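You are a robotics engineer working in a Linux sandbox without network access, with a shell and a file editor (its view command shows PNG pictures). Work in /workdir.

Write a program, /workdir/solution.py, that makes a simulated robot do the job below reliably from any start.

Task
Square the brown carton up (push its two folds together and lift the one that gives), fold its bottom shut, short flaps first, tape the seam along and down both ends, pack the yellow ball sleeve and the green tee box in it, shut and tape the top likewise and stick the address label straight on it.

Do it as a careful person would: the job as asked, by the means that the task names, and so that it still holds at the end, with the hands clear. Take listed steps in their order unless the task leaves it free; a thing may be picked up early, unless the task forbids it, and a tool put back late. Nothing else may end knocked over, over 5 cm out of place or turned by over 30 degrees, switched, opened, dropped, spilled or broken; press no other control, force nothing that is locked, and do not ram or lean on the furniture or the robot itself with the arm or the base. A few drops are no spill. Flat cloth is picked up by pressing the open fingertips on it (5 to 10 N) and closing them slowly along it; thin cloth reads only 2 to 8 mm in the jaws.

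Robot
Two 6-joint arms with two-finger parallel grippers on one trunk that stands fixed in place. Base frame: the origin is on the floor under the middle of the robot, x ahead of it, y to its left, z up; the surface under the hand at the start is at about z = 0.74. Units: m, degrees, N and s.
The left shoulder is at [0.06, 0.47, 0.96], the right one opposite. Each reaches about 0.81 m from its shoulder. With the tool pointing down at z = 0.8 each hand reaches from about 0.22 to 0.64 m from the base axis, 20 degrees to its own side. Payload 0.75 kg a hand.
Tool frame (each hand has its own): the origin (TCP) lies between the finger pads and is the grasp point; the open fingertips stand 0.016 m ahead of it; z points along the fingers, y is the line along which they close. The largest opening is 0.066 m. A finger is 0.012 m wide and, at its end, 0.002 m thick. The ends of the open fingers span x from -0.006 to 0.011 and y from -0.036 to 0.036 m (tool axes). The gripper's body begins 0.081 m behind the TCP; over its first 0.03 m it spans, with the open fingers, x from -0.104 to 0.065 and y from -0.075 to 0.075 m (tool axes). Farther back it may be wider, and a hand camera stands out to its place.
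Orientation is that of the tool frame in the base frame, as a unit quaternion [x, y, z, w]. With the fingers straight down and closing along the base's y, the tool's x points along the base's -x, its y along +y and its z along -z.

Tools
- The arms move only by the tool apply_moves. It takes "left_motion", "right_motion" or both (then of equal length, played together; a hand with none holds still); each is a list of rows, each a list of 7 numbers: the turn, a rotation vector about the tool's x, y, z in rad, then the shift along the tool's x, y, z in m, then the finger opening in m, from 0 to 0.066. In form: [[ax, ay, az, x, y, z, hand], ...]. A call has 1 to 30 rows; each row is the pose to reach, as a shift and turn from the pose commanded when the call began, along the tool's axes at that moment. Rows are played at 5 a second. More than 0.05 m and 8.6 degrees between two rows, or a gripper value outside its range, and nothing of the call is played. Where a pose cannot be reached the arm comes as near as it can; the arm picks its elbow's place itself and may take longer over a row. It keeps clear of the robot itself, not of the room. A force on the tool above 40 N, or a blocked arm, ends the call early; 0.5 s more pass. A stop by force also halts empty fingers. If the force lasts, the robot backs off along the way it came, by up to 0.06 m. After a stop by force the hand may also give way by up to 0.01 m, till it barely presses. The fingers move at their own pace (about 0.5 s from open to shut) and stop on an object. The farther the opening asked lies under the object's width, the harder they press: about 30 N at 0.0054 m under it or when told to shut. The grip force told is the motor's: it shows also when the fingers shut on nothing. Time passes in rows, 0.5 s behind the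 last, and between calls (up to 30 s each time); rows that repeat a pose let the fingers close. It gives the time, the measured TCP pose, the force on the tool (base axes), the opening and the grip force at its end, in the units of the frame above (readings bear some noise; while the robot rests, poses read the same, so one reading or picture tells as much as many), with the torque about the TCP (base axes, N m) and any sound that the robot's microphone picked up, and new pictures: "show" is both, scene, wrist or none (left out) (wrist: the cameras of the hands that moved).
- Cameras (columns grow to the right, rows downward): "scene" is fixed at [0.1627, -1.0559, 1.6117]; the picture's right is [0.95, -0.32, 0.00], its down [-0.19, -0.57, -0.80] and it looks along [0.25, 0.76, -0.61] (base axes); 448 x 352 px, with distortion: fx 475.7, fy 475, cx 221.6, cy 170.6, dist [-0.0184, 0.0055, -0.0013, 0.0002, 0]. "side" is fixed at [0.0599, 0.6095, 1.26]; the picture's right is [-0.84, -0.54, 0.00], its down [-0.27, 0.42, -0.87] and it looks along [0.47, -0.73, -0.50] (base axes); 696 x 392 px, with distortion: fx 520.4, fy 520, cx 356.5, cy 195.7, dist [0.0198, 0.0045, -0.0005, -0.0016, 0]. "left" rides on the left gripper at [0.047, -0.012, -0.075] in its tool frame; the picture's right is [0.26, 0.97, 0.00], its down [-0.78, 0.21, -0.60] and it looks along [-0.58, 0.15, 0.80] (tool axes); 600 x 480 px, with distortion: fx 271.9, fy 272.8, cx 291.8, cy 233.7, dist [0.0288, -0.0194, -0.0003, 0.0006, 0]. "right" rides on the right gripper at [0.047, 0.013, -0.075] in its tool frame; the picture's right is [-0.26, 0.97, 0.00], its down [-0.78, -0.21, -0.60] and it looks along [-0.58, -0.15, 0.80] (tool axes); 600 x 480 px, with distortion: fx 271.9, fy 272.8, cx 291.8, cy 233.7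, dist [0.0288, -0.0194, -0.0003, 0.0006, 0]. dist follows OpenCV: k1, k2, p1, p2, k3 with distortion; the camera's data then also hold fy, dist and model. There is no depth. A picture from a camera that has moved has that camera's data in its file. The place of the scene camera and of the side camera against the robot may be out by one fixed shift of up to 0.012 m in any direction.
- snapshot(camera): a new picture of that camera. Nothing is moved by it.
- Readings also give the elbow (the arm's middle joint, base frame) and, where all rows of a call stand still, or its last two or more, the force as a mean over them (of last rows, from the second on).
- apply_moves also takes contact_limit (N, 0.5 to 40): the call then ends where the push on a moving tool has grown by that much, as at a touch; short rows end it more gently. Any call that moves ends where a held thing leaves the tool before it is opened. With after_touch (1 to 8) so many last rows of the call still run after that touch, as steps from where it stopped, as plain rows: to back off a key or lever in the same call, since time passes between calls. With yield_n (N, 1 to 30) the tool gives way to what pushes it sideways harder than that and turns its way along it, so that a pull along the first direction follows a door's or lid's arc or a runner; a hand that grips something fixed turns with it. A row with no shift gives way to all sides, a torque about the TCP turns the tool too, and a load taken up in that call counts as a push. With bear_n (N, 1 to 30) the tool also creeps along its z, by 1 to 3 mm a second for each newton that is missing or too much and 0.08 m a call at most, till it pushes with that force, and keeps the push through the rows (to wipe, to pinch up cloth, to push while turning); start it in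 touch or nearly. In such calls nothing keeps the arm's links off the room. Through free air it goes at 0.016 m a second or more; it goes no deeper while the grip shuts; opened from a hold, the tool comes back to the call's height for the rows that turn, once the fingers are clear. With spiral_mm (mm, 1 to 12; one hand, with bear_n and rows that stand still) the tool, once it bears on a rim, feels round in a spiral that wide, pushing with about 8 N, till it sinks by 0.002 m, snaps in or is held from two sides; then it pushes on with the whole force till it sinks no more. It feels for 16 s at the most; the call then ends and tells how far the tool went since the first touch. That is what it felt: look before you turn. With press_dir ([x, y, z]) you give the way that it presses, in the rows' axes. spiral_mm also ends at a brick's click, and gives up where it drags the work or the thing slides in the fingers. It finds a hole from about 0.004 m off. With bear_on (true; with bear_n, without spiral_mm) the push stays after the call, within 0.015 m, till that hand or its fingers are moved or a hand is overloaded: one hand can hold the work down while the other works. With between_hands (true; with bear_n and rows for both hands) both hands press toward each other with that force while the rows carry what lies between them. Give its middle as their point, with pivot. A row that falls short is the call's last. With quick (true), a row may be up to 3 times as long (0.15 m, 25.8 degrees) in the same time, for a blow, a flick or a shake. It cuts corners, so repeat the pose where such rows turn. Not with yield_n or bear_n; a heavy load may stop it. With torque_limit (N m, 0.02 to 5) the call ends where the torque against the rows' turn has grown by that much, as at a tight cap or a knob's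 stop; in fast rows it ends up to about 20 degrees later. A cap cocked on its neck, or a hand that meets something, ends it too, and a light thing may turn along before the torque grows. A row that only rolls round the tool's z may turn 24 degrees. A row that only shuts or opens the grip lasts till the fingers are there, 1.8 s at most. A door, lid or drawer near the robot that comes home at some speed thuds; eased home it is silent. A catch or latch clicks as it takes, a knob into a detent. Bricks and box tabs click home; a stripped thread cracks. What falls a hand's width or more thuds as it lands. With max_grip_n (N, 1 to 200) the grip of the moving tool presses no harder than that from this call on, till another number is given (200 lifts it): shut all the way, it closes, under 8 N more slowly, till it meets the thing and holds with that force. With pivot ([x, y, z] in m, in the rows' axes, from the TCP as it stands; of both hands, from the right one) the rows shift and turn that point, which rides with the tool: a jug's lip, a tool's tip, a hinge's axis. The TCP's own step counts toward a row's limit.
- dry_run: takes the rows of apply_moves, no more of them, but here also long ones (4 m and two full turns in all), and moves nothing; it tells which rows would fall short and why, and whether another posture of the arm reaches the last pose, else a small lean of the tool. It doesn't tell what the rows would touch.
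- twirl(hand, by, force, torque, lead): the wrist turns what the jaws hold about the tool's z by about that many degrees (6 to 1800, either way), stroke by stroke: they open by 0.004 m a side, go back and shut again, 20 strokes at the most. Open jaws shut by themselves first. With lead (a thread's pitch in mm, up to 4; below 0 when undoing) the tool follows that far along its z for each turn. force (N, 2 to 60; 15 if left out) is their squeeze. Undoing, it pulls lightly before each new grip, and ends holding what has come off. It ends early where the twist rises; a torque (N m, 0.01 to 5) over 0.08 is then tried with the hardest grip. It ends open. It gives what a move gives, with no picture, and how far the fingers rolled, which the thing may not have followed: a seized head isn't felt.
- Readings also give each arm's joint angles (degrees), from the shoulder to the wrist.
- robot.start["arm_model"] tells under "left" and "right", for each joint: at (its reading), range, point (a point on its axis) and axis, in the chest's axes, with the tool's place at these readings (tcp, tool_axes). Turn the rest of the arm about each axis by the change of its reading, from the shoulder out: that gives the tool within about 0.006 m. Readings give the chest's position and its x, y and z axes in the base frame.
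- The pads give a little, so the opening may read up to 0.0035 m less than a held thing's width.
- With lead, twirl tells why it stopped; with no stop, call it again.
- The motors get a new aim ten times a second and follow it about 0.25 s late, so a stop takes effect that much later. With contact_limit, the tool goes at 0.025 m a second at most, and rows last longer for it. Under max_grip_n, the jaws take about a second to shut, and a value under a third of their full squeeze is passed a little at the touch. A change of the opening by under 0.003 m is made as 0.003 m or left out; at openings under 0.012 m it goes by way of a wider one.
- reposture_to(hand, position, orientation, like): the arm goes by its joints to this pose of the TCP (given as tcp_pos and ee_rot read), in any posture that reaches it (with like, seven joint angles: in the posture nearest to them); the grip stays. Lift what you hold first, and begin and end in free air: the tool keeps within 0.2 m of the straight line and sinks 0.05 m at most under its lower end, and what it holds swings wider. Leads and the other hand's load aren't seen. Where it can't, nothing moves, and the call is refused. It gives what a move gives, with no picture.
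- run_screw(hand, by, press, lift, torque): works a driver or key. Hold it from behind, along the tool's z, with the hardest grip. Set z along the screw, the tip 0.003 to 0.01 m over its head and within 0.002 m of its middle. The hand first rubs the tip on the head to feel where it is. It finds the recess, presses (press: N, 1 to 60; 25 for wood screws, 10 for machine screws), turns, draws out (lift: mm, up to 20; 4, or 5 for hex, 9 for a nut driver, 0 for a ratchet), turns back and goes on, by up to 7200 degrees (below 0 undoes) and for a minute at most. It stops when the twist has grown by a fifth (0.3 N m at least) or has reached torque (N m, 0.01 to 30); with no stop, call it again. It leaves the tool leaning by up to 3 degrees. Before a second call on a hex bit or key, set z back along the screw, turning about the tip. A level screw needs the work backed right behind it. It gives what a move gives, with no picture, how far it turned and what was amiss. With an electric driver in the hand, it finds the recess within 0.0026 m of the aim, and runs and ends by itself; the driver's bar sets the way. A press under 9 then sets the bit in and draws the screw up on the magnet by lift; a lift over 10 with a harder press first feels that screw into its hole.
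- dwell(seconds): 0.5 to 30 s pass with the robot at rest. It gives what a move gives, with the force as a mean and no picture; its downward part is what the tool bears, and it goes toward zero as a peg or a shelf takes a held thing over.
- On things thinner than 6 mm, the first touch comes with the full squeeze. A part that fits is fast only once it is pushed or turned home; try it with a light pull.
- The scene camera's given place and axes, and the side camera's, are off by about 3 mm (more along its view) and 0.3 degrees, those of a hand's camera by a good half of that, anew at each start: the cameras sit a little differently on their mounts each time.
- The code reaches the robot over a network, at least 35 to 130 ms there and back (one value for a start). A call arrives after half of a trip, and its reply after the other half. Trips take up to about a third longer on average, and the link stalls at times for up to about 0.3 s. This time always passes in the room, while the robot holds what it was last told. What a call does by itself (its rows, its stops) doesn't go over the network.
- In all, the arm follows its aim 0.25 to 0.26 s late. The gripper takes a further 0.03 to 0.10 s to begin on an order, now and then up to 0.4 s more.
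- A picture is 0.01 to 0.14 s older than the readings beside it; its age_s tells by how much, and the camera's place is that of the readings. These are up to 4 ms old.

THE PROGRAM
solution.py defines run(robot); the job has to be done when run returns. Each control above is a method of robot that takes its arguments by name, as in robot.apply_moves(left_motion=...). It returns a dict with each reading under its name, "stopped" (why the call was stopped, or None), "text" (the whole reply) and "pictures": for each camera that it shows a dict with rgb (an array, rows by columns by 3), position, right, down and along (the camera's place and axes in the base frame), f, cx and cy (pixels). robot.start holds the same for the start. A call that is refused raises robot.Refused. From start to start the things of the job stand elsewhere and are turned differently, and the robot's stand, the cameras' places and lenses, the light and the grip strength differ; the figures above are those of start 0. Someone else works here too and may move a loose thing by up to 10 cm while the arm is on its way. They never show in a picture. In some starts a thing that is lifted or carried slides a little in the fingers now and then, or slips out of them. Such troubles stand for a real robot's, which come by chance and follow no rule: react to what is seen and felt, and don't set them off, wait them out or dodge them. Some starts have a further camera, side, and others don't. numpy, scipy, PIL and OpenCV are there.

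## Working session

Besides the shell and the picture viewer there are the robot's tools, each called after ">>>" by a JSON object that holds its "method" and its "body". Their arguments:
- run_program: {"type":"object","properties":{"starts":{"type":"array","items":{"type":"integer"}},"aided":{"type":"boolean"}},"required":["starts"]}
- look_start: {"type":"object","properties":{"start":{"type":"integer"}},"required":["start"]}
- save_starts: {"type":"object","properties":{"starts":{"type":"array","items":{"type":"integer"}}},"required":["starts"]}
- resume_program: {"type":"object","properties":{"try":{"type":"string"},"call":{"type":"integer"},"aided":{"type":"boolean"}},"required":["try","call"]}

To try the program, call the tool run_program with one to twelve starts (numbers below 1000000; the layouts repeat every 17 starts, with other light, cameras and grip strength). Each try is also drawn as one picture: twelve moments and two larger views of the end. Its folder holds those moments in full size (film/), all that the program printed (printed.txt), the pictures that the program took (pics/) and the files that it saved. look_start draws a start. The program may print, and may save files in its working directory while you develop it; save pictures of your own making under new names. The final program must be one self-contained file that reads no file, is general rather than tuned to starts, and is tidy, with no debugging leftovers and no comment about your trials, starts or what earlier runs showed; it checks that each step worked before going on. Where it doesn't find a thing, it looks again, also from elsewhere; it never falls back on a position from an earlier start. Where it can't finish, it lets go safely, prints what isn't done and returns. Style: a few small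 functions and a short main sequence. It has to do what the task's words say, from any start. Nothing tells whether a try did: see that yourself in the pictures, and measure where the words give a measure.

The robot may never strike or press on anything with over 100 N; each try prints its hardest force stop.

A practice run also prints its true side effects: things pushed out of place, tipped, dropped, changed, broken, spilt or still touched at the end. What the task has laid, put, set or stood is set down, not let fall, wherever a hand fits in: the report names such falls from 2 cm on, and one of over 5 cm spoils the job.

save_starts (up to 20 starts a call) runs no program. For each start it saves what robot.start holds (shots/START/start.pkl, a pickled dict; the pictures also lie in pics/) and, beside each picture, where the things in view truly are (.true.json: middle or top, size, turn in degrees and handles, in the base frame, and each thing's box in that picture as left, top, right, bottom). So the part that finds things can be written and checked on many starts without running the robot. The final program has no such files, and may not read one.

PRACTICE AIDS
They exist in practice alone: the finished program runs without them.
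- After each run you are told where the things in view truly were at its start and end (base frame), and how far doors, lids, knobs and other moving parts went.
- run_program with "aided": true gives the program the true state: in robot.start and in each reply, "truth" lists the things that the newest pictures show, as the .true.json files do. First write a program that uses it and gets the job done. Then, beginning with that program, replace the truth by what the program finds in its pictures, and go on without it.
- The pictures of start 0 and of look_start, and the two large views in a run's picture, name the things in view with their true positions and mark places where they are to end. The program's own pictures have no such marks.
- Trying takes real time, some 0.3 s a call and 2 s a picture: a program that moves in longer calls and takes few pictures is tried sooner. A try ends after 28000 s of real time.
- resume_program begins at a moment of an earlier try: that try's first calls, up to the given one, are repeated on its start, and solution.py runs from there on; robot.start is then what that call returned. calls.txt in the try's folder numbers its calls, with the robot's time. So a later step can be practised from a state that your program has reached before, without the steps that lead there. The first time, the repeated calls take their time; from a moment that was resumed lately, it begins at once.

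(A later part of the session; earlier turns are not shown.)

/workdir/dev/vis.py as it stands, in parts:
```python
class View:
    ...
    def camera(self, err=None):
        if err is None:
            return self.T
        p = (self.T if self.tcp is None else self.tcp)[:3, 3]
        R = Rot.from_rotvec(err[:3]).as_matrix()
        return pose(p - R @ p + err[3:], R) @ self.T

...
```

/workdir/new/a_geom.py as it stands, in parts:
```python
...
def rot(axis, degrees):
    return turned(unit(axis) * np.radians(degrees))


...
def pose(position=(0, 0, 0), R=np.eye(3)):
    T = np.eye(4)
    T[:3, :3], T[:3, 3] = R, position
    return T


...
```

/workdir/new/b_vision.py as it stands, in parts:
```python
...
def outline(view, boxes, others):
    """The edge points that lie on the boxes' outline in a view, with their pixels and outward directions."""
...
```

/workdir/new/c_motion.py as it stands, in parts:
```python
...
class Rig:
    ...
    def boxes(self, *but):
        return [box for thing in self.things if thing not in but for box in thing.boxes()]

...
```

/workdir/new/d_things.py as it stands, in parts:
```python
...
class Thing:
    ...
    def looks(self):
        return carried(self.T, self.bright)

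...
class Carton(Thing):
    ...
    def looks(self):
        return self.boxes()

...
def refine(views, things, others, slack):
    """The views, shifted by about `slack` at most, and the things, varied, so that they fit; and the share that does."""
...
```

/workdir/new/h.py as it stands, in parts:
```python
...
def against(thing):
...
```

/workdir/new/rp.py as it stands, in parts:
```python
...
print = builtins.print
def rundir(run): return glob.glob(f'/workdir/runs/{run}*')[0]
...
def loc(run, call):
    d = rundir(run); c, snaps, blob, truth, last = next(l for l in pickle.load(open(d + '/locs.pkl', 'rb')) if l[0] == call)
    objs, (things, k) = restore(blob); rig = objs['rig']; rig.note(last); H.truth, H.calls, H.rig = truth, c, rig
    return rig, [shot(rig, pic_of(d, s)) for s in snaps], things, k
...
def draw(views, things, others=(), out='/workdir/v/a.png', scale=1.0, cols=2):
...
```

```bash
cd /workdir; cat lg.sh sm.sh; cat new/h.py; ./lg.sh 079_start4 "== 11" | cut -c1-220 | head -90
```

```text
#!/bin/bash
# lg.sh RUN [from-pattern]: compact log
for d in /workdir/runs/$1*; do echo "--- $(basename $d)"; sed -n "/${2:-.}/,\$p" $d/log.txt | sed -E 's/ (sc|ri|le|si)( (sc|ri|le|si))* d=/ d=/; s/ \[-?[0-2] -?[0-2] -?[0-2]\] \[-?[0-2] -?[0-2] -?[0-2]\]//; s/ +/ /g; s/-0\b/0/g; s/ carton / /' | cut -c1-${W:-190}; done
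#!/bin/bash
# sm.sh RUN: only the notable lines
for d in /workdir/runs/$1*; do echo "--- $(basename $d)"; python3 - $d <<'PY'
import sys, re
point = ''
for l in open(sys.argv[1] + '/log.txt'):
    l = re.sub(r' +', ' ', l.rstrip()); l = re.sub(r' (sc|ri|le|si)( (sc|ri|le|si))* d=', ' d=', l); l = re.sub(r'-0\b(?!\.)', '0', l)
    if l.startswith('=='): point = l; continue
    show = not re.match(r' (#\d+|[lr] |why|carton|ball|tee|label|tape)|edges|places', l) or re.search('STOP|LOST|out of reach', l) and 'fill/pack' not in l or 'heard' in l and 'snap' not in l
    if m := re.search(r' cost (\S+)', l): show = float(m[1]) > (2 if 'fill/pack' in l else 1.6)
    if m := re.search(r' shows \S+ (\S+)', l): show = float(m[1]) < 0.95
    if m := re.search(r' press .*?\[(\S+) (\S+) (\S+)\]', l): show = abs(float(m[3])) > 8
    if ' see ' in l:
        shares = [float(x) for x in re.findall(r' ([01]\.\d+)', l.split(' d=')[0])]; d = float(re.search(r' d=(\d+)', l)[1])
        e = re.search(r'err \[(\S+) (\S+) (\S+)\] (-?\d+)?', l)
        show = max(shares) < 0.7 or d > 35 and 'drag' not in l or e and (max(abs(float(x)) for x in e.groups()[:3]) > 10 or abs(float(e[4] or 0)) > 3) or 'label_carton' in l
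    if show:
        if point: print(point); point = ''
        print(l[:170])
PY
done


# ================================================================ development harness
import base64, builtins, io, pickle, sys, time, traceback, zlib
np.set_printoptions(suppress=True, linewidth=220)
H = type("H", (), dict(calls=0, point=0, skip=None, truth={}, rig=None, locs=[], shares=[], snaps=[], t0=time.process_time()))
LOG = open("log.txt", "w")
NAMES = {"carton": "brown carton", "ball sleeve": "yellow ball sleeve", "tee box": "green tee box", "tape gun": "red tape gun",
         "label feeder": "address label", "label": "address label"}


def print(*a):
    builtins.print(*a, file=LOG, flush=True)


def mm(v):
    return "[" + " ".join("%.0f" % (1000 * x) for x in np.ravel(v)) + "]"


def where(skip=()):
    f, out = sys._getframe(2), []
    while f and len(out) < 2:
        n = f.f_code.co_name
        if n not in skip and n[0] not in "<_" and n not in ("attempt", "run", "begin", "watch", "locate", "seek", "choose"): out.append(n)
        f = f.f_back
    return "/".join(out[::-1])


class Proxy:
    def __init__(self, robot):
        self.robot, self.start, self.Refused = robot, robot.start, robot.Refused

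    def __getattr__(self, name):
        def _call(**k):
            try: reply = getattr(self.robot, name)(**k)
            except self.Refused as e:
                print("  #%d REFUSED" % H.calls, name, str(e)[:200]); raise
            H.calls += 1
            if name == "snapshot": H.snaps.append(H.calls)
            for t in reply.get("truth") or []: H.truth[t["name"]] = dict(t, call=H.calls)
            if name != "snapshot":
                for line in reply["text"].splitlines():
                    if line.startswith("heard") and "rip" not in line or "out of reach" in line: print("  #%d" % H.calls, where(), line[:150])
                if reply.get("stopped"): print("  #%d STOP" % H.calls, where(("play", "move", "both", "shift", "jaws", "repose")), reply["stopped"][:110])
            return reply
        return _call


def live(rig):
    out = {"rig": rig, "left": rig.left, "right": rig.right}
    out.update({"cam_" + c.name: c for c in rig.cameras})
    out.update({n: getattr(rig, n) for n in ("carton", "sleeve", "tees", "feeder", "gun") if hasattr(rig, n)})
    return out


def dump(rig, extra=None):
    objs = live(rig); ids = {id(o): k for k, o in objs.items()}
    ids.update({id(v): "G" + k for k, v in globals().items() if isinstance(v, Colour) or isinstance(v, type) and v.__module__ == Rig.__module__})
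    f = io.BytesIO(); p = pickle.Pickler(f); p.persistent_id = lambda o: ids.get(id(o))
    state = {k: {a: ({x: y for x, y in b.items() if x not in ("pictures", "truth")} if a == "last" else b) for a, b in vars(o).items() if a != "robot"} for k, o in objs.items()}
    p.dump((state, extra))
    return zlib.compress(pickle.dumps(({k: type(o).__name__ for k, o in objs.items()}, f.getvalue())))


def restore(blob, objs=None):
    kinds, data = pickle.loads(zlib.decompress(blob))
    objs = objs or {k: object.__new__(globals()[c]) for k, c in kinds.items()}
    u = pickle.Unpickler(io.BytesIO(data)); u.persistent_load = lambda k: globals()[k[1:]] if k[0] == "G" else objs[k]
    state, extra = u.load()
    for k, v in state.items(): vars(objs[k]).update(v)
    return objs, extra


def checkpoint(name):
    """True if the step is to be skipped."""
    H.point += 1
    if H.skip is not None:
        if H.point < H.skip: return True
        H.skip = None; restore(RESUME, H.objs); H.rig.note(H.rig.robot.dwell(seconds=0.5)); patch(H.rig)
    elif not MOCK:
        H.rig.note(H.rig.robot.dwell(seconds=0.5))
    if not MOCK: open("state%02d.bin" % H.point, "wb").write(dump(H.rig, (H.point, H.calls, H.job, H.job_point)))
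    print("== %d %s #%d t=%.0f cpu=%.0f" % (H.point, name, H.calls, H.rig.last["time"], time.process_time() - H.t0))
    if H.point == STOP: raise KeyboardInterrupt


def flaps():
    g = lambda n: H.truth.get("brown carton " + n)
    a = lambda n: "%3.0f" % g(n)["now"] if g(n) and g(n)["call"] > H.calls - 5 else "  -"
    fl = {w: [a(f"{s} {w} flap").strip() for s in ("left", "right", "front", "back")] for w in ("bottom", "top")}
    return "w" + a("left wall").strip() + "".join(" %s %s" % (w[0], " ".join(v)) for w, v in fl.items() if set(v) - {"0", "-0", "1", "-1", "-", "2"})


def against(thing):
    t = H.truth.get(NAMES[thing.name])
    if not t or t["call"] < H.calls - 5: return ""
    if thing.name == "carton":
        off = min([at(thing.T @ thing.wall(s), [0, -CARD / 2, 0]) - t["centre"] for s in (2, 3)], key=np.linalg.norm)
        return "err %s %.0f %s" % (mm(off), (bearing(thing.T[:3, 0]) - t["yaw"] + 90) % 180 - 90, flaps())
    if thing.name == "tape gun" and not thing.floor:
        d = inv(thing.T)[:3, :3] @ unit(np.array(t["centre"]) - t["handles"][0])
        return "err %s dir %.0f %.0f grip %s %s" % (mm(thing.T[:3, 3] - t["centre"]), bearing(d) - 10.4, np.degrees(d[2]), mm(inv(H.rig.right.in_hand)[:3, 3]), inv(H.rig.right.in_hand)[:3, 2].round(2))
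    return "err %s %.0f tilt %s" % (mm(thing.T[:3, 3] - t["centre"]), (bearing(thing.T[:3, 0]) - t["yaw"] - 90 * ("label" in thing.name) + 90) % 180 - 90, t["tilt"])


def traced():
    _attempt, _locate, _refine, _choose, _begin, _press, _shows, _grasp = attempt, Rig.locate, refine, Arm.choose, Arm.begin, Arm.press, Rig.redder, Arm.grasp

    def _a(step, rig, thing, *more, **k):
        if not checkpoint(step.__name__ + " " + thing.name): return step(rig, thing, *more) if MOCK else _attempt(step, rig, thing, *more, **k)

    def _r(views, things, others, slack):
        out = _refine(views, things, others, slack); H.shares.append(round(float(out[2]), 2)); H.used = "".join(v.camera.name[:2] + " " for v in views)
        return out

    def _l(rig, *things, **k):
        H.shares, H.snaps, H.used, before, blob = [], [], "", [a.chain.base[:3, 3] for a in rig.arms], dump(rig, (things, k))
        try:
            d = _locate(rig, *things, **k)
        except Failed:
            print("  #%d LOST %s %s" % (H.calls, where(), things[0].name), H.shares, H.used, against(things[0])); raise
        finally:
            H.locs.append((H.calls, H.snaps, blob, dict(H.truth), {a: b for a, b in rig.last.items() if a not in ("pictures", "truth")})); pickle.dump(H.locs, open("locs.pkl", "wb"))
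        c = things[0]
        print("  #%d see %s %s" % (H.calls, where(), c.name), *H.shares, H.used + "d=%.0f" % (d * 1000), *[mm(a.chain.base[:3, 3] - b) for a, b in zip(rig.arms, before)],
              "%s %.0f" % (mm(c.T[:2, 3]), bearing(c.T[:3, 0])), "sk %.0f %s" % (c.skew, str(c.upper.round().astype(int)) * bool(np.abs(c.upper).max() > 3 and c.upper.min() < 90)) if c.name == "carton" else "", *[against(t) for t in things])
        return d

    def _c(arm, *a, **k):
        H.chosen = _choose(arm, *a, **k)
        if H.chosen[0] > 1.7 and sys._getframe(1).f_code.co_name == "begin" and sys._getframe(3).f_code.co_name != "watch": why(arm, *a, **k)
        return H.chosen

    def _b(arm, *a, **k):
        if H.skip is not None: return
        try: return _begin(arm, *a, **k)
        finally:
            c = H.chosen
            if sys._getframe(1).f_code.co_name != "watch" and (VERBOSE or c[0] > 1.1 + 0.7 * ("fill/pack" in where())): print("  %s %s cost %.2f" % (arm.side[0], where(), c[0]), c[1] if c[1] is None else np.round(c[1], 3).tolist(), c[2] is not None and np.degrees(c[2]).round().astype(int))

    def _p(arm, force, T):
        off = _press(arm, force, T)
        if not MOCK: print("  #%d press %s %s" % (H.calls, arm.side[0], where()), mm(off), np.round(H.rig.last[arm.side + "_wrist_force"]))
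        return off

    def _s(rig, colour, points):
        v = _shows(rig, colour, points); print("  #%d shows %s %.2f" % (H.calls, where(), v)); return v

    def _g(arm, *a):
        try: _grasp(arm, *a)
        finally:
            if not MOCK: print("  #%d grasp %s %s w=%.1f f=%.0f" % (H.calls, arm.side[0], where(("take_flap",)), arm.width * 1000, H.rig.last[arm.side + "_grip_force"]))

    _play = Rig.play
    Rig.play = lambda rig, *a, **k: None if H.skip is not None else _play(rig, *a, **k)
    globals().update(attempt=_a, refine=_r)
    Arm.choose, Arm.begin, Arm.press, Arm.grasp = _c, _b, _p, _g
    if not MOCK: Rig.locate, Rig.redder = _l, _s


def patch(rig):
    pass


RESUME, STOP, MOCK, VERBOSE = None, None, False, True


def run(robot):
    traced(); first = 0
    if RESUME:
        H.objs, (H.skip, H.calls, first, H.point) = restore(RESUME)
        rig = H.rig = H.objs["rig"]; rig.robot = Proxy(robot)
    else:
        rig = H.rig = Rig(Proxy(robot))
    try:
        for a in rig.arms: a.taken = getattr(a, "taken", None)
        if not RESUME:
            find_things(rig)
            for t in H.truth.values(): t["call"] = H.calls
            print("edges %.3f %.3f" % (rig.near_edge, rig.left_end), "clutter", [mm(corners([b])[[0, -1]]) for b in rig.furniture[2:]], H.shares)
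            for t in rig.things: print("  ", t.name, mm(t.T[:3, 3]), "%.0f" % bearing(t.T[:3, 0]), against(t)[:22])
        for H.job in range(first, len(JOB)):
            H.job_point, (what, step) = H.point, JOB[H.job]
            if not isinstance(step, partial): checkpoint(what); step(rig, rig.carton)
            else: attempt(*step.args, rig, rig.carton)
            if H.job == 0: print("places", mm(rig.bench[:2, 3]), mm(rig.packing_place[:2, 3]), mm(rig.squaring_place[:2, 3]), "%.0f" % bearing(rig.squaring_place[:3, 0]), *["%s %.0f" % (mm(t.T[:2, 3]), bearing(t.T[:3, 0])) for t in (rig.sleeve, rig.tees)])
        print("DONE #%d t=%.0f cpu=%.0f" % (H.calls, rig.last["time"], time.process_time() - H.t0))
    except KeyboardInterrupt:
        pass
    except Exception:
        print("FAILED #%d" % H.calls, "".join(traceback.format_exc().splitlines(True)[-1 if sys.exc_info()[0] is Failed else -7:]))
    if not MOCK:
        for c in rig.cameras: rig.robot.snapshot(camera=c.name)
        print("end", flaps())


def why(arm, path, options=((),), work=None, boxes=None, **k):
    """What is in the way of each option."""
    rig = arm.rig; other = rig.arms[arm.side == "left"]
    named = [(t.name, t.boxes()) for t in rig.things if t is not arm.held] + [("furniture%d" % i, [b]) for i, b in enumerate(rig.furniture)] + [("other", other.body(other.goal) + other.front(other.goal))]
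    ways = sorted([(c, i, o, qs) for i, o in enumerate(options) for c, qs in arm.chain.postures(path(*o))], key=lambda w: w[:2])
    print("   why: %d of %d options have postures" % (len({w[1] for w in ways}), len(list(options))))
    for c, i, o, qs in ways[:2]:
        body, front = [b for q in qs for b in arm.body(q)], [b for q in qs for b in arm.front(q)]
        print("   why: %.2f" % c, np.round(o, 3).tolist(), *["%s %s %.0f" % (part, n, 1000 * g) for part, bs in (("body", body), ("front", front)) for n, b in named if (g := gap(bs, b)) < 0.012])
--- 079_start4
== 11 tape_strip tape gun #468 t=633 cpu=97
 #475 LOST tape_strip/take_gun tape gun [0.53, 0.24, 0.15, 0.5] ri le err [7 2 0] 0 tilt 0
 r tape_strip/take_gun cost 0.44 [26] [-17 23 112 22 24 -42]
Beginning a step anew, as the tape gun is not to be seen.
 #481 see tape tape gun 0.72 0.72 d=4 [568 -558] 3 err [4 0 0] 0 tilt 0
 #486 LOST tape_strip/take_gun tape gun [0.51, 0.22, 0.28, 0.47] ri le err [4 0 0] 0 tilt 0
 r tape_strip/take_gun cost 0.47 [26] [-17 22 112 22 25 -41]
Beginning a step anew, as the tape gun is not to be seen.
 #492 see tape tape gun 0.7 0.7 d=2 [568 -559] 3 err [4 -1 0] 0 tilt 0
 #497 see tape_strip/take_gun tape gun 0.58 0.49 0.3 0.3 d=6 [564 -557] 2 err [0 1 0] -1 tilt 0
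 r tape_strip/take_gun cost 0.48 [26] [-17 22 112 22 25 -41]
 #500 grasp r tape_strip/take_gun w=21.6 f=30
 r tape_strip/roll_up cost 0.17 [] [ 51 -8 98 -46 63 -118]
 #508 see tape_strip/roll_up 0.79 0.59 0.77 d=11 [-3 0 3] [0 0 0] [405 -34] 91 sk 90 err [8 3 0] 0 w90 b 90 90 90 90 t 0 - 3 -1 err [5 -2 1] dir 0 0 grip [-63 -19 -1] [ 0.67 0.01 0.74]
 #517 see tape_strip/roll_along 0.82 d=3 [406 -33] 91 sk 90 err [7 2 0] 0 w90 b 90 90 90 90 err [6 0 1] dir 1 0 grip [-64 -19 -1] [ 0.68 0.01 0.73]
 #519 press r tape_strip/roll_along [0 0 1] [ 1. 0. 5.]
 #521 move/play heard: snap
 #525 see tape_strip/roll_along 0.89 d=1 [406 -33] 91 sk 90 err [8 2 0] 0 w90 b 90 90 90 90 err [5 -2 0] dir 1 0 grip [-65 -20 -1] [ 0.68 0. 0.74]
 r tape_strip/put_down cost 0.30 [] [-17 13 113 17 31 -36]
 #536 shows tape/tape_strip 1.00
 #541 shows tape/tape_strip 1.00
== 12 turn #544 t=727 cpu=106
 #552 see turn/squeeze 0.89 d=3 [406 -31] 91 sk 91 err [9 1 0] -1 w90 b 90 90 90 90
 l turn/squeeze cost 0.37 [-15, 62, -1] [ 32 40 58 34 78 -112]
 #561 see turn/squeeze 0.9 d=1 [407 -31] 91 sk 91 err [9 2 0] -1 w90 b 90 90 90 90
 r turn/squeeze cost 0.39 [15, 62, -1] [ 60 4 115 -32 42 28]
 #581 see tape/turn 0.97 d=6 [360 -65] -160 sk 91 err [7 2 0] 0 w90 b 90 90 90 90
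 #587 see turn/squeeze 0.96 d=1 [360 -65] -160 sk 90 err [6 2 0] 0 w90 b 90 90 90 90
 l turn/squeeze cost 0.21 [0, 50, -1] [ 35 39 62 43 78 -90]
 #594 see turn/squeeze 0.96 d=1 [360 -65] -160 sk 90 err [6 2 0] 0 w90 b 90 90 90 90
 r turn/squeeze cost 0.27 [0, 50, -1] [ 47 -11 135 33 23 -48]
 #613 see tape/turn 0.92 d=4 [0 -1 3] [-1 0 1] [409 -38] -91 sk 90 err [8 1 0] 0 w90 b 90 90 90 90
== 13 hold_shut #614 t=816 cpu=125
 #620 see hold_shut/on_flaps 0.9 d=1 [409 -38] 89 sk 90 err [7 1 0] 0 w90 b 90 90 90 90
 l hold_shut/on_flaps cost 0.34 [45, -1] [ 38 23 86 49 53 -76]
 #623 press l hold_shut/press_flaps [0 0 1] [0. 1. 10.]
 #625 press l hold_shut/press_flaps [0 0 1] [ 0. -1. 17.]
== 14 tape_strip tape gun #626 t=828 cpu=126
 #631 LOST tape_strip/take_gun tape gun [0.55, 0.0, 0.0, 0.0] ri le err [9 2 0] 0 tilt 0
 r tape_strip/take_gun cost 0.41 [26] [-17 21 113 22 24 -41]
Beginning a step anew, as the tape gun is not to be seen.
 #637 see tape tape gun 0.72 0.72 d=5 [561 -560] 3 err [6 -1 0] 1 tilt 0
 #642 LOST tape_strip/take_gun tape gun [0.53, 0.0, 0.0, 0.0] ri le err [6 -1 0] 1 tilt 0
 r tape_strip/take_gun cost 0.44 [26] [-17 21 114 23 24 -42]
Beginning a step anew, as the tape gun is not to be seen.
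 #648 see tape tape gun 0.76 0.76 d=1 [560 -561] 3 err [5 -2 0] 1 tilt 0
 #654 LOST tape_strip/take_gun tape gun [0.5, 0.0, 0.0, 0.0] ri le err [5 -2 0] 1 tilt 0
 r tape_strip/take_gun cost 0.44 [34] [-19 20 120 55 16 -75]
Beginning a step anew, as the tape gun is not to be seen.
 #660 see tape tape gun 0.72 0.71 d=1 [560 -560] 3 err [5 -1 0] 1 tilt 0
 #665 LOST tape_strip/take_gun tape gun [0.54, 0.0, 0.0, 0.0] ri le err [5 -1 0] 1 tilt 0
 r tape_strip/take_gun cost 0.43 [26] [-17 21 114 23 24 -42]
FAILED #665 <run_path>.Failed: the tape gun is not to be seen

end w90 b 90 90 90 90
```

```bash
cd /workdir/new; cat rp.py; cat > t9.py <<'E'
from rp import *
rig, views, things, k = loc('079_start4', 631)
print([v.camera.name for v in views])
draw(views, things)
E
python3 t9.py
```

```text
"""Replay helpers: loc(run, call) gives the rig before that locate and its views."""
import glob, pickle, os, json, builtins
os.makedirs('/tmp/rp', exist_ok=True); os.chdir('/tmp/rp')
for f in sorted(glob.glob('/workdir/new/[a-f]_*.py')) + ['/workdir/new/h.py']: exec(compile(open(f).read(), f, 'exec'))
print = builtins.print
def rundir(run): return glob.glob(f'/workdir/runs/{run}*')[0]
def pic_of(d, call):
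    """The picture that call number `call` returned."""
    calls = [l.split() for l in open(d + '/calls.txt')]; snaps = [int(c[0]) for c in calls if c[-1] == 'snapshot']
    fs = sorted([f for f in glob.glob(d + '/pics/*.png') if '/000_' not in f], key=lambda f: int(os.path.basename(f).split('_')[0]))
    return fs[snaps.index(call) - len(snaps)]
def loc(run, call):
    d = rundir(run); c, snaps, blob, truth, last = next(l for l in pickle.load(open(d + '/locs.pkl', 'rb')) if l[0] == call)
    objs, (things, k) = restore(blob); rig = objs['rig']; rig.note(last); H.truth, H.calls, H.rig = truth, c, rig
    return rig, [shot(rig, pic_of(d, s)) for s in snaps], things, k
def shot(rig, f):
    cam = next(c for c in rig.cameras if f.endswith('_' + c.name + '.png'))
    if cam.arm:
        j = json.load(open(f[:-3] + 'json')); T = pose(j['position'], axes(j['along'], x=j['right'])) @ inv(cam.mount)
        q = min(cam.arm.nominal.solutions(T), key=lambda q: np.abs(q - cam.arm.q).sum(), default=cam.arm.q)
        if np.abs(q - cam.arm.q).max() > 0.1: rig.last = dict(rig.last, **{cam.name + '_joint angles': np.insert(np.degrees(q), 2, 0)})
    return rig.view(cam).develop({'rgb': cv2.imread(f)[..., ::-1].copy()})
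def draw(views, things, others=(), out='/workdir/v/a.png', scale=1.0, cols=2):
    ims = []
    for v in views:
        im = v.rgb.copy(); im[v.free == 0] //= 2
        for t in things:
            hiding = list(others) + [b for o in things if o is not t for b in o.boxes()]
            owner, local, px, out_ = outline(v, t.looks(), hiding)
            if len(owner):
                found, clear = seek_edges(v, t.colour, px, out_, 3); good = clear & (np.abs(((found - px) * out_).sum(1)) < 2.5)
                for p, g in zip(px, good): cv2.circle(im, tuple(np.int32(p)), 1, (0, 255, 0) if g else (255, 0, 255), -1)
        im = cv2.resize(im, None, fx=scale, fy=scale); pad = np.zeros((int(480 * scale), int(700 * scale), 3), np.uint8); pad[:im.shape[0], :im.shape[1]] = im; ims.append(pad)
    ims += [0 * ims[0]] * (-len(ims) % cols)
    cv2.imwrite(out, np.vstack([np.hstack(ims[k:k + cols]) for k in range(0, len(ims), cols)])[..., ::-1])
['right', 'left']
```

View /workdir/v/a.png

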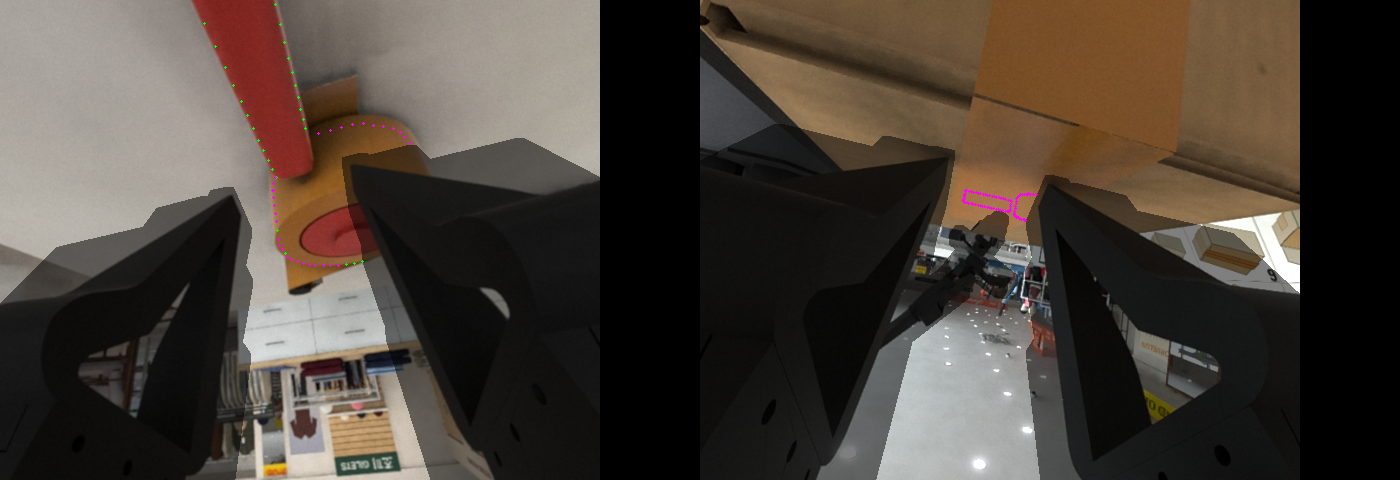

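```bash
cd /workdir/new; cat > t9.py <<'E'
from rp import *
import re
ims=[]
for run in ('079_start4','079_start0','079_start9','079_start16','079_start15'):
    calls=[int(m[1]) for l in open(rundir(run)+'/log.txt') if (m:=re.match(r'\s+#(\d+) (see|LOST) tape_strip/take_gun',l))]
    rig, views, things, k = loc(run, calls[0])
    others=rig.boxes(*things)
    sh, seen, share = refine(views, things, others, 0.003)
    print(run, calls[0], round(share,2), [(v.camera.name, len(outline(v, seen[0].looks(), others)[0])) for v in sh])
    ims.append((next(v for v in sh if v.camera.name=='right'), seen[0]))
out=[]
for v,t in ims[:4]:
    im=cv2.resize(v.rgb,None,fx=2,fy=2)
    owner, local, px, o = outline(v, t.looks(), [])
    for p in px: cv2.circle(im, tuple(np.int32(p*2)), 2, (0,255,0), -1)
    out.append(im[:700,300:1000])
cv2.imwrite('/workdir/v/a.png', np.vstack([np.hstack(out[:2]),np.hstack(out[2:])])[...,::-1])
E
python3 t9.py
```

```text
079_start4 475 0.53 [('right', 58), ('left', 0)]
079_start0 439 0.59 [('scene', 83), ('right', 59), ('left', 0)]
079_start9 523 0.6 [('right', 61), ('left', 0), ('side', 93)]
079_start16 486 0.71 [('scene', 108), ('right', 62), ('left', 0), ('side', 60)]
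079_start15 465 0.8 [('scene', 13), ('right', 63), ('left', 0), ('side', 127)]
```

View /workdir/v/a.png

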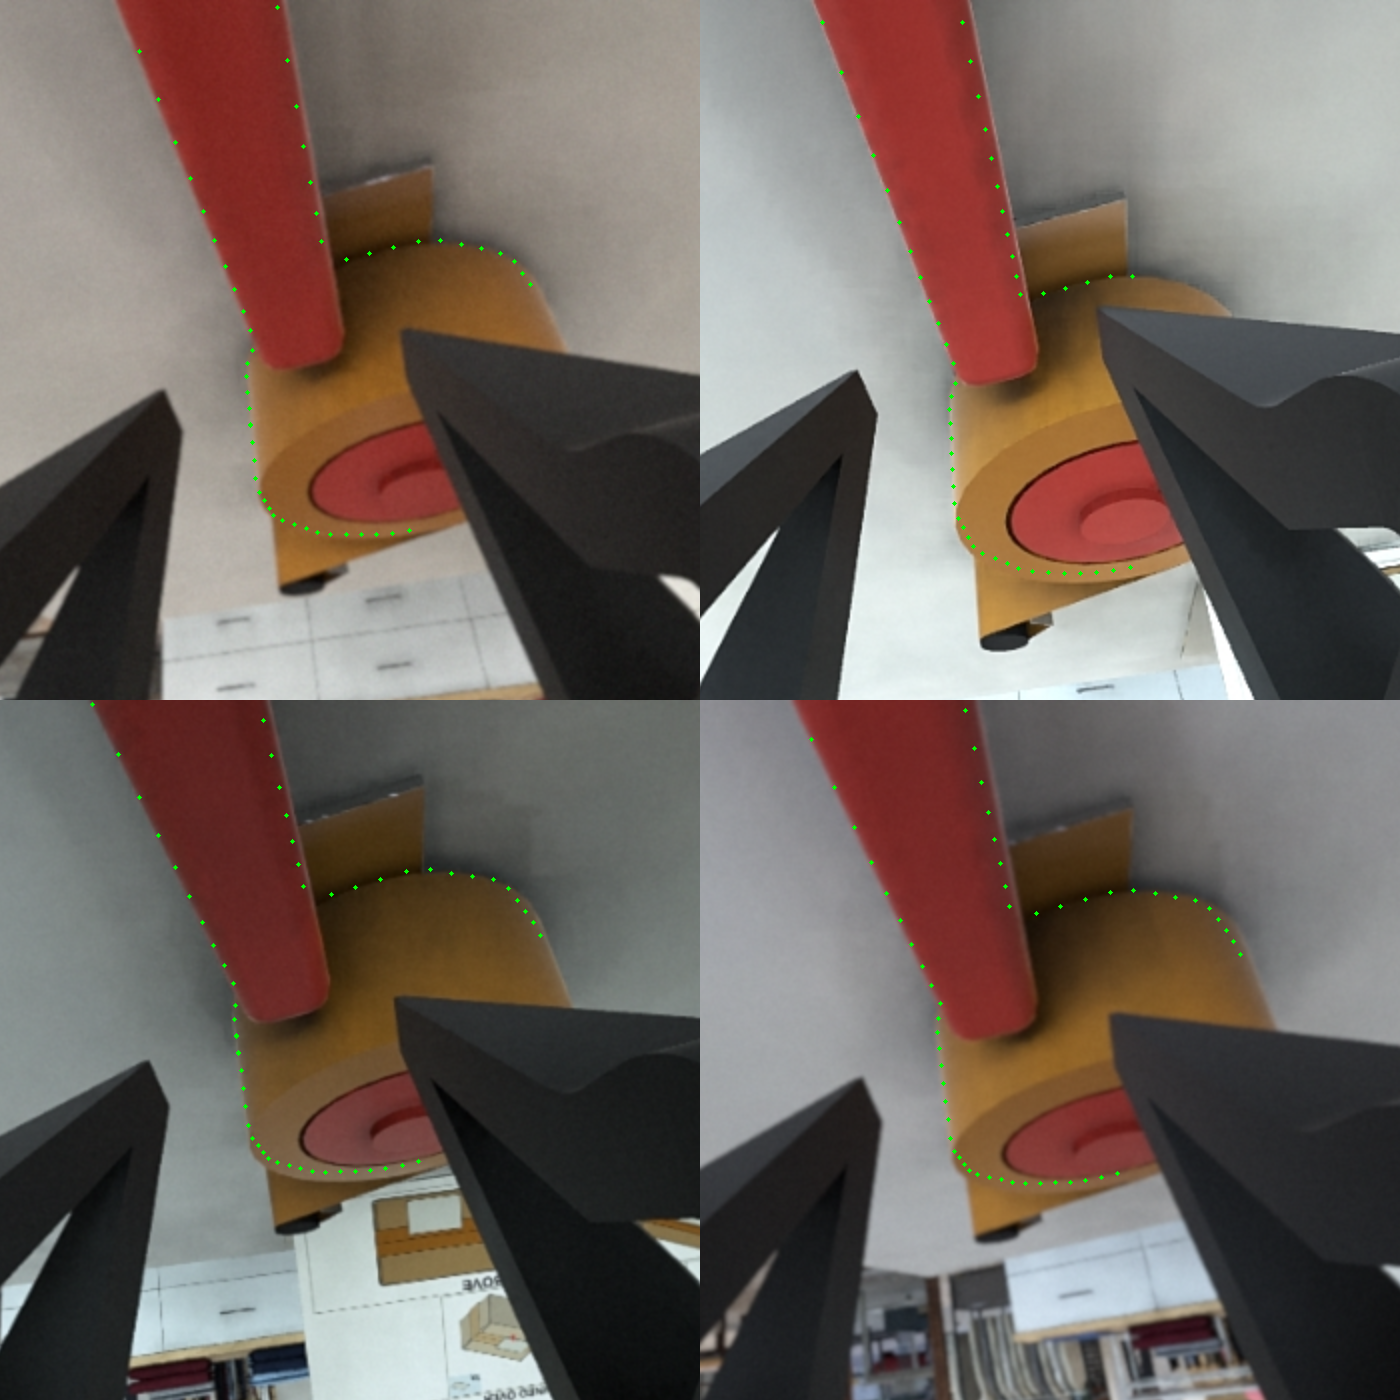

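```bash
cd /workdir/new; cat > t9.py <<'E'
from rp import *
import re
rib=(pose([0.1127,0,-0.001],rot(Z,-48.4)),np.array([0.057,0.0005,0.0235]))
ims=[]
for run in ('079_start4','079_start0','079_start9','079_start16','079_start15'):
  for pat in ('take_gun','roll_up','roll_along'):
    calls=[int(m[1]) for l in open(rundir(run)+'/log.txt') if (m:=re.match(r'\s+#(\d+) (see|LOST) tape_strip/'+pat,l))]
    for c in calls[:1]+calls[-1:]:
      res=[]
      for add in (0,1):
        rig, views, things, k = loc(run, c)
        if add: rig.gun.bright.append(rib)
        others=rig.boxes(*things)
        sh, seen, share = refine(views, things, others, 0.003)
        res.append('%.2f %s'%(share, against(seen[-1])))
      print(run,pat,c,*res,sep=' | ')
      if pat=='take_gun' and c==calls[0]: ims.append((next(v for v in sh if v.camera.name=='right'), seen[0]))
out=[]
for v,t in ims[:4]:
    im=cv2.resize(v.rgb,None,fx=2,fy=2)
    owner, local, px, o = outline(v, t.looks(), [])
    for p in px: cv2.circle(im, tuple(np.int32(p*2)), 2, (0,255,0), -1)
    out.append(im[200:700,400:1000])
cv2.imwrite('/workdir/v/a.png', np.vstack([np.hstack(out[:2]),np.hstack(out[2:])])[...,::-1])
E
python3 t9.py | cut -c1-200
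```

```text
079_start4 | take_gun | 475 | 0.53 err [1 1 0] -0 tilt 0 | 0.38 err [0 0 0] -2 tilt 0
079_start4 | take_gun | 665 | 0.54 err [1 1 0] 0 tilt 0 | 0.38 err [0 1 0] -1 tilt 0
079_start4 | roll_up | 508 | 0.79 err [5 -2 1] dir -0 -0 grip [-61 -19 -6] [ 0.62  0.   -0.79] | 0.82 err [5 -1 0] dir 0 -0 grip [-61 -19 -6] [ 0.62  0.   -0.79]
079_start4 | roll_up | 508 | 0.79 err [5 -2 1] dir -0 -0 grip [-61 -19 -6] [ 0.62  0.   -0.79] | 0.82 err [5 -1 0] dir 0 -0 grip [-61 -19 -6] [ 0.62  0.   -0.79]
079_start4 | roll_along | 517 | 0.82 err [6 0 1] dir 1 0 grip [-63 -19 -1] [ 0.67  0.01 -0.74] | 0.81 err [6 -0 0] dir 2 0 grip [-63 -19 -1] [ 0.67  0.01 -0.74]
079_start4 | roll_along | 525 | 0.81 err [5 -2 -1] dir 1 0 grip [-64 -19 -1] [ 0.68  0.01 -0.73] | 0.74 err [5 -2 -2] dir 2 1 grip [-64 -19 -1] [ 0.68  0.01 -0.73]
079_start0 | take_gun | 439 | 0.59 err [4 4 0] -0 tilt 0 | 0.57 err [3 3 0] -1 tilt 0
079_start0 | take_gun | 1050 | 0.60 err [4 4 0] 0 tilt 0 | 0.52 err [2 3 0] -1 tilt 0
079_start0 | roll_up | 449 | 0.89 err [3 3 -1] dir -0 0 grip [-61 -19 -6] [ 0.62  0.   -0.79] | 0.83 err [3 4 -1] dir 0 -0 grip [-61 -19 -6] [ 0.62  0.   -0.79]
079_start0 | roll_up | 1060 | 0.88 err [3 1 1] dir -1 -0 grip [-61 -19 -6] [ 0.62  0.   -0.79] | 0.75 err [3 1 1] dir -1 -0 grip [-61 -19 -6] [ 0.62  0.   -0.79]
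079_start0 | roll_along | 457 | 0.84 err [3 3 -1] dir 2 1 grip [-61 -17 -5] [ 0.63 -0.02 -0.77] | 0.76 err [3 2 -1] dir 2 1 grip [-61 -17 -5] [ 0.63 -0.02 -0.77]
079_start0 | roll_along | 1075 | 0.79 err [4 2 -1] dir 0 0 grip [-62 -16 -8] [ 0.65 -0.03 -0.76] | 0.76 err [2 1 -1] dir 1 -0 grip [-62 -16 -8] [ 0.65 -0.03 -0.76]
079_start9 | take_gun | 523 | 0.60 err [1 -1 0] 1 tilt 0 | 0.69 err [1 -2 0] -1 tilt 0
079_start9 | take_gun | 654 | 0.58 err [0 -1 0] 0 tilt 0 | 0.69 err [5 -3 0] -3 tilt 0
079_start9 | roll_up | 534 | 0.80 err [0 -2 0] dir -1 -0 grip [-61 -19 -6] [ 0.62  0.   -0.79] | 0.81 err [1 -1 -1] dir -1 -1 grip [-61 -19 -6] [ 0.62  0.   -0.79]
079_start9 | roll_up | 666 | 0.83 err [2 -2 1] dir -1 0 grip [-61 -19 -6] [ 0.62  0.   -0.79] | 0.82 err [1 -2 0] dir -1 -0 grip [-61 -19 -6] [ 0.62  0.   -0.79]
079_start9 | roll_along | 543 | 0.82 err [-0 -2 1] dir 1 0 grip [-58 -19 -3] [ 0.63 -0.01 -0.77] | 0.73 err [-0 -3 2] dir 2 1 grip [-58 -19 -3] [ 0.63 -0.01 -0.77]
079_start9 | roll_along | 683 | 0.83 err [-0 -4 -2] dir 1 -0 grip [-58 -19 -6] [ 0.63  0.02 -0.77] | 0.80 err [-0 -5 -1] dir 2 0 grip [-58 -19 -6] [ 0.63  0.02 -0.77]
079_start16 | take_gun | 486 | 0.71 err [2 -2 0] 0 tilt 0 | 0.72 err [2 -2 0] 0 tilt 0
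079_start16 | take_gun | 720 | 0.76 err [7 -4 0] -1 tilt 0 | 0.69 err [0 -1 0] -1 tilt 0
079_start16 | roll_up | 497 | 0.86 err [0 -2 1] dir 1 0 grip [-61 -19 -6] [ 0.62  0.   -0.79] | 0.83 err [1 -1 -0] dir 4 0 grip [-61 -19 -6] [ 0.62  0.   -0.79]
079_start16 | roll_up | 657 | 0.82 err [1 -2 -0] dir -0 0 grip [-61 -19 -6] [ 0.62  0.   -0.79] | 0.85 err [1 1 -2] dir 3 0 grip [-61 -19 -6] [ 0.62  0.   -0.79]
079_start16 | roll_along | 507 | 0.77 err [1 -2 1] dir 0 1 grip [-60 -17 -1] [ 0.67  0.   -0.74] | 0.80 err [1 -2 2] dir 6 0 grip [-60 -17 -1] [ 0.67  0.   -0.74]
079_start16 | roll_along | 671 | 0.82 err [1 -3 0] dir -0 -0 grip [-52 -17 -3] [ 0.64 -0.02 -0.77] | 0.78 err [1 0 -1] dir 3 -0 grip [-52 -17 -3] [ 0.64 -0.02 -0.77]
079_start15 | take_gun | 465 | 0.80 err [5 0 0] 1 tilt 0 | 0.78 err [4 -1 0] 0 tilt 0
079_start15 | take_gun | 1139 | 0.85 err [7 -1 0] -0 tilt 0 | 0.78 err [4 -2 0] -1 tilt 0
079_start15 | roll_up | 476 | 0.83 err [3 -3 0] dir -0 -0 grip [-61 -19 -6] [ 0.62  0.   -0.79] | 0.80 err [4 2 -2] dir 2 -1 grip [-61 -19 -6] [ 0.62  0.   -0.79]
079_start15 | roll_up | 1150 | 0.89 err [4 -1 1] dir -0 1 grip [-61 -19 -6] [ 0.62  0.   -0.79] | 0.86 err [4 3 -1] dir 2 1 grip [-61 -19 -6] [ 0.62  0.   -0.79]
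079_start15 | roll_along | 485 | 0.82 err [3 -4 2] dir 1 -0 grip [-56 -18 -5] [ 0.64 -0.02 -0.76] | 0.79 err [4 -4 2] dir 3 0 grip [-56 -18 -5] [ 0.64 -0.02 -0.76]
079_start15 | roll_along | 1167 | 0.73 err [4 -3 1] dir -2 -1 grip [-54 -18 -3] [ 0.63 -0.   -0.78] | 0.68 err [6 -3 1] dir 1 -0 grip [-54 -18 -3] [ 0.63 -0.   -0.78]
```

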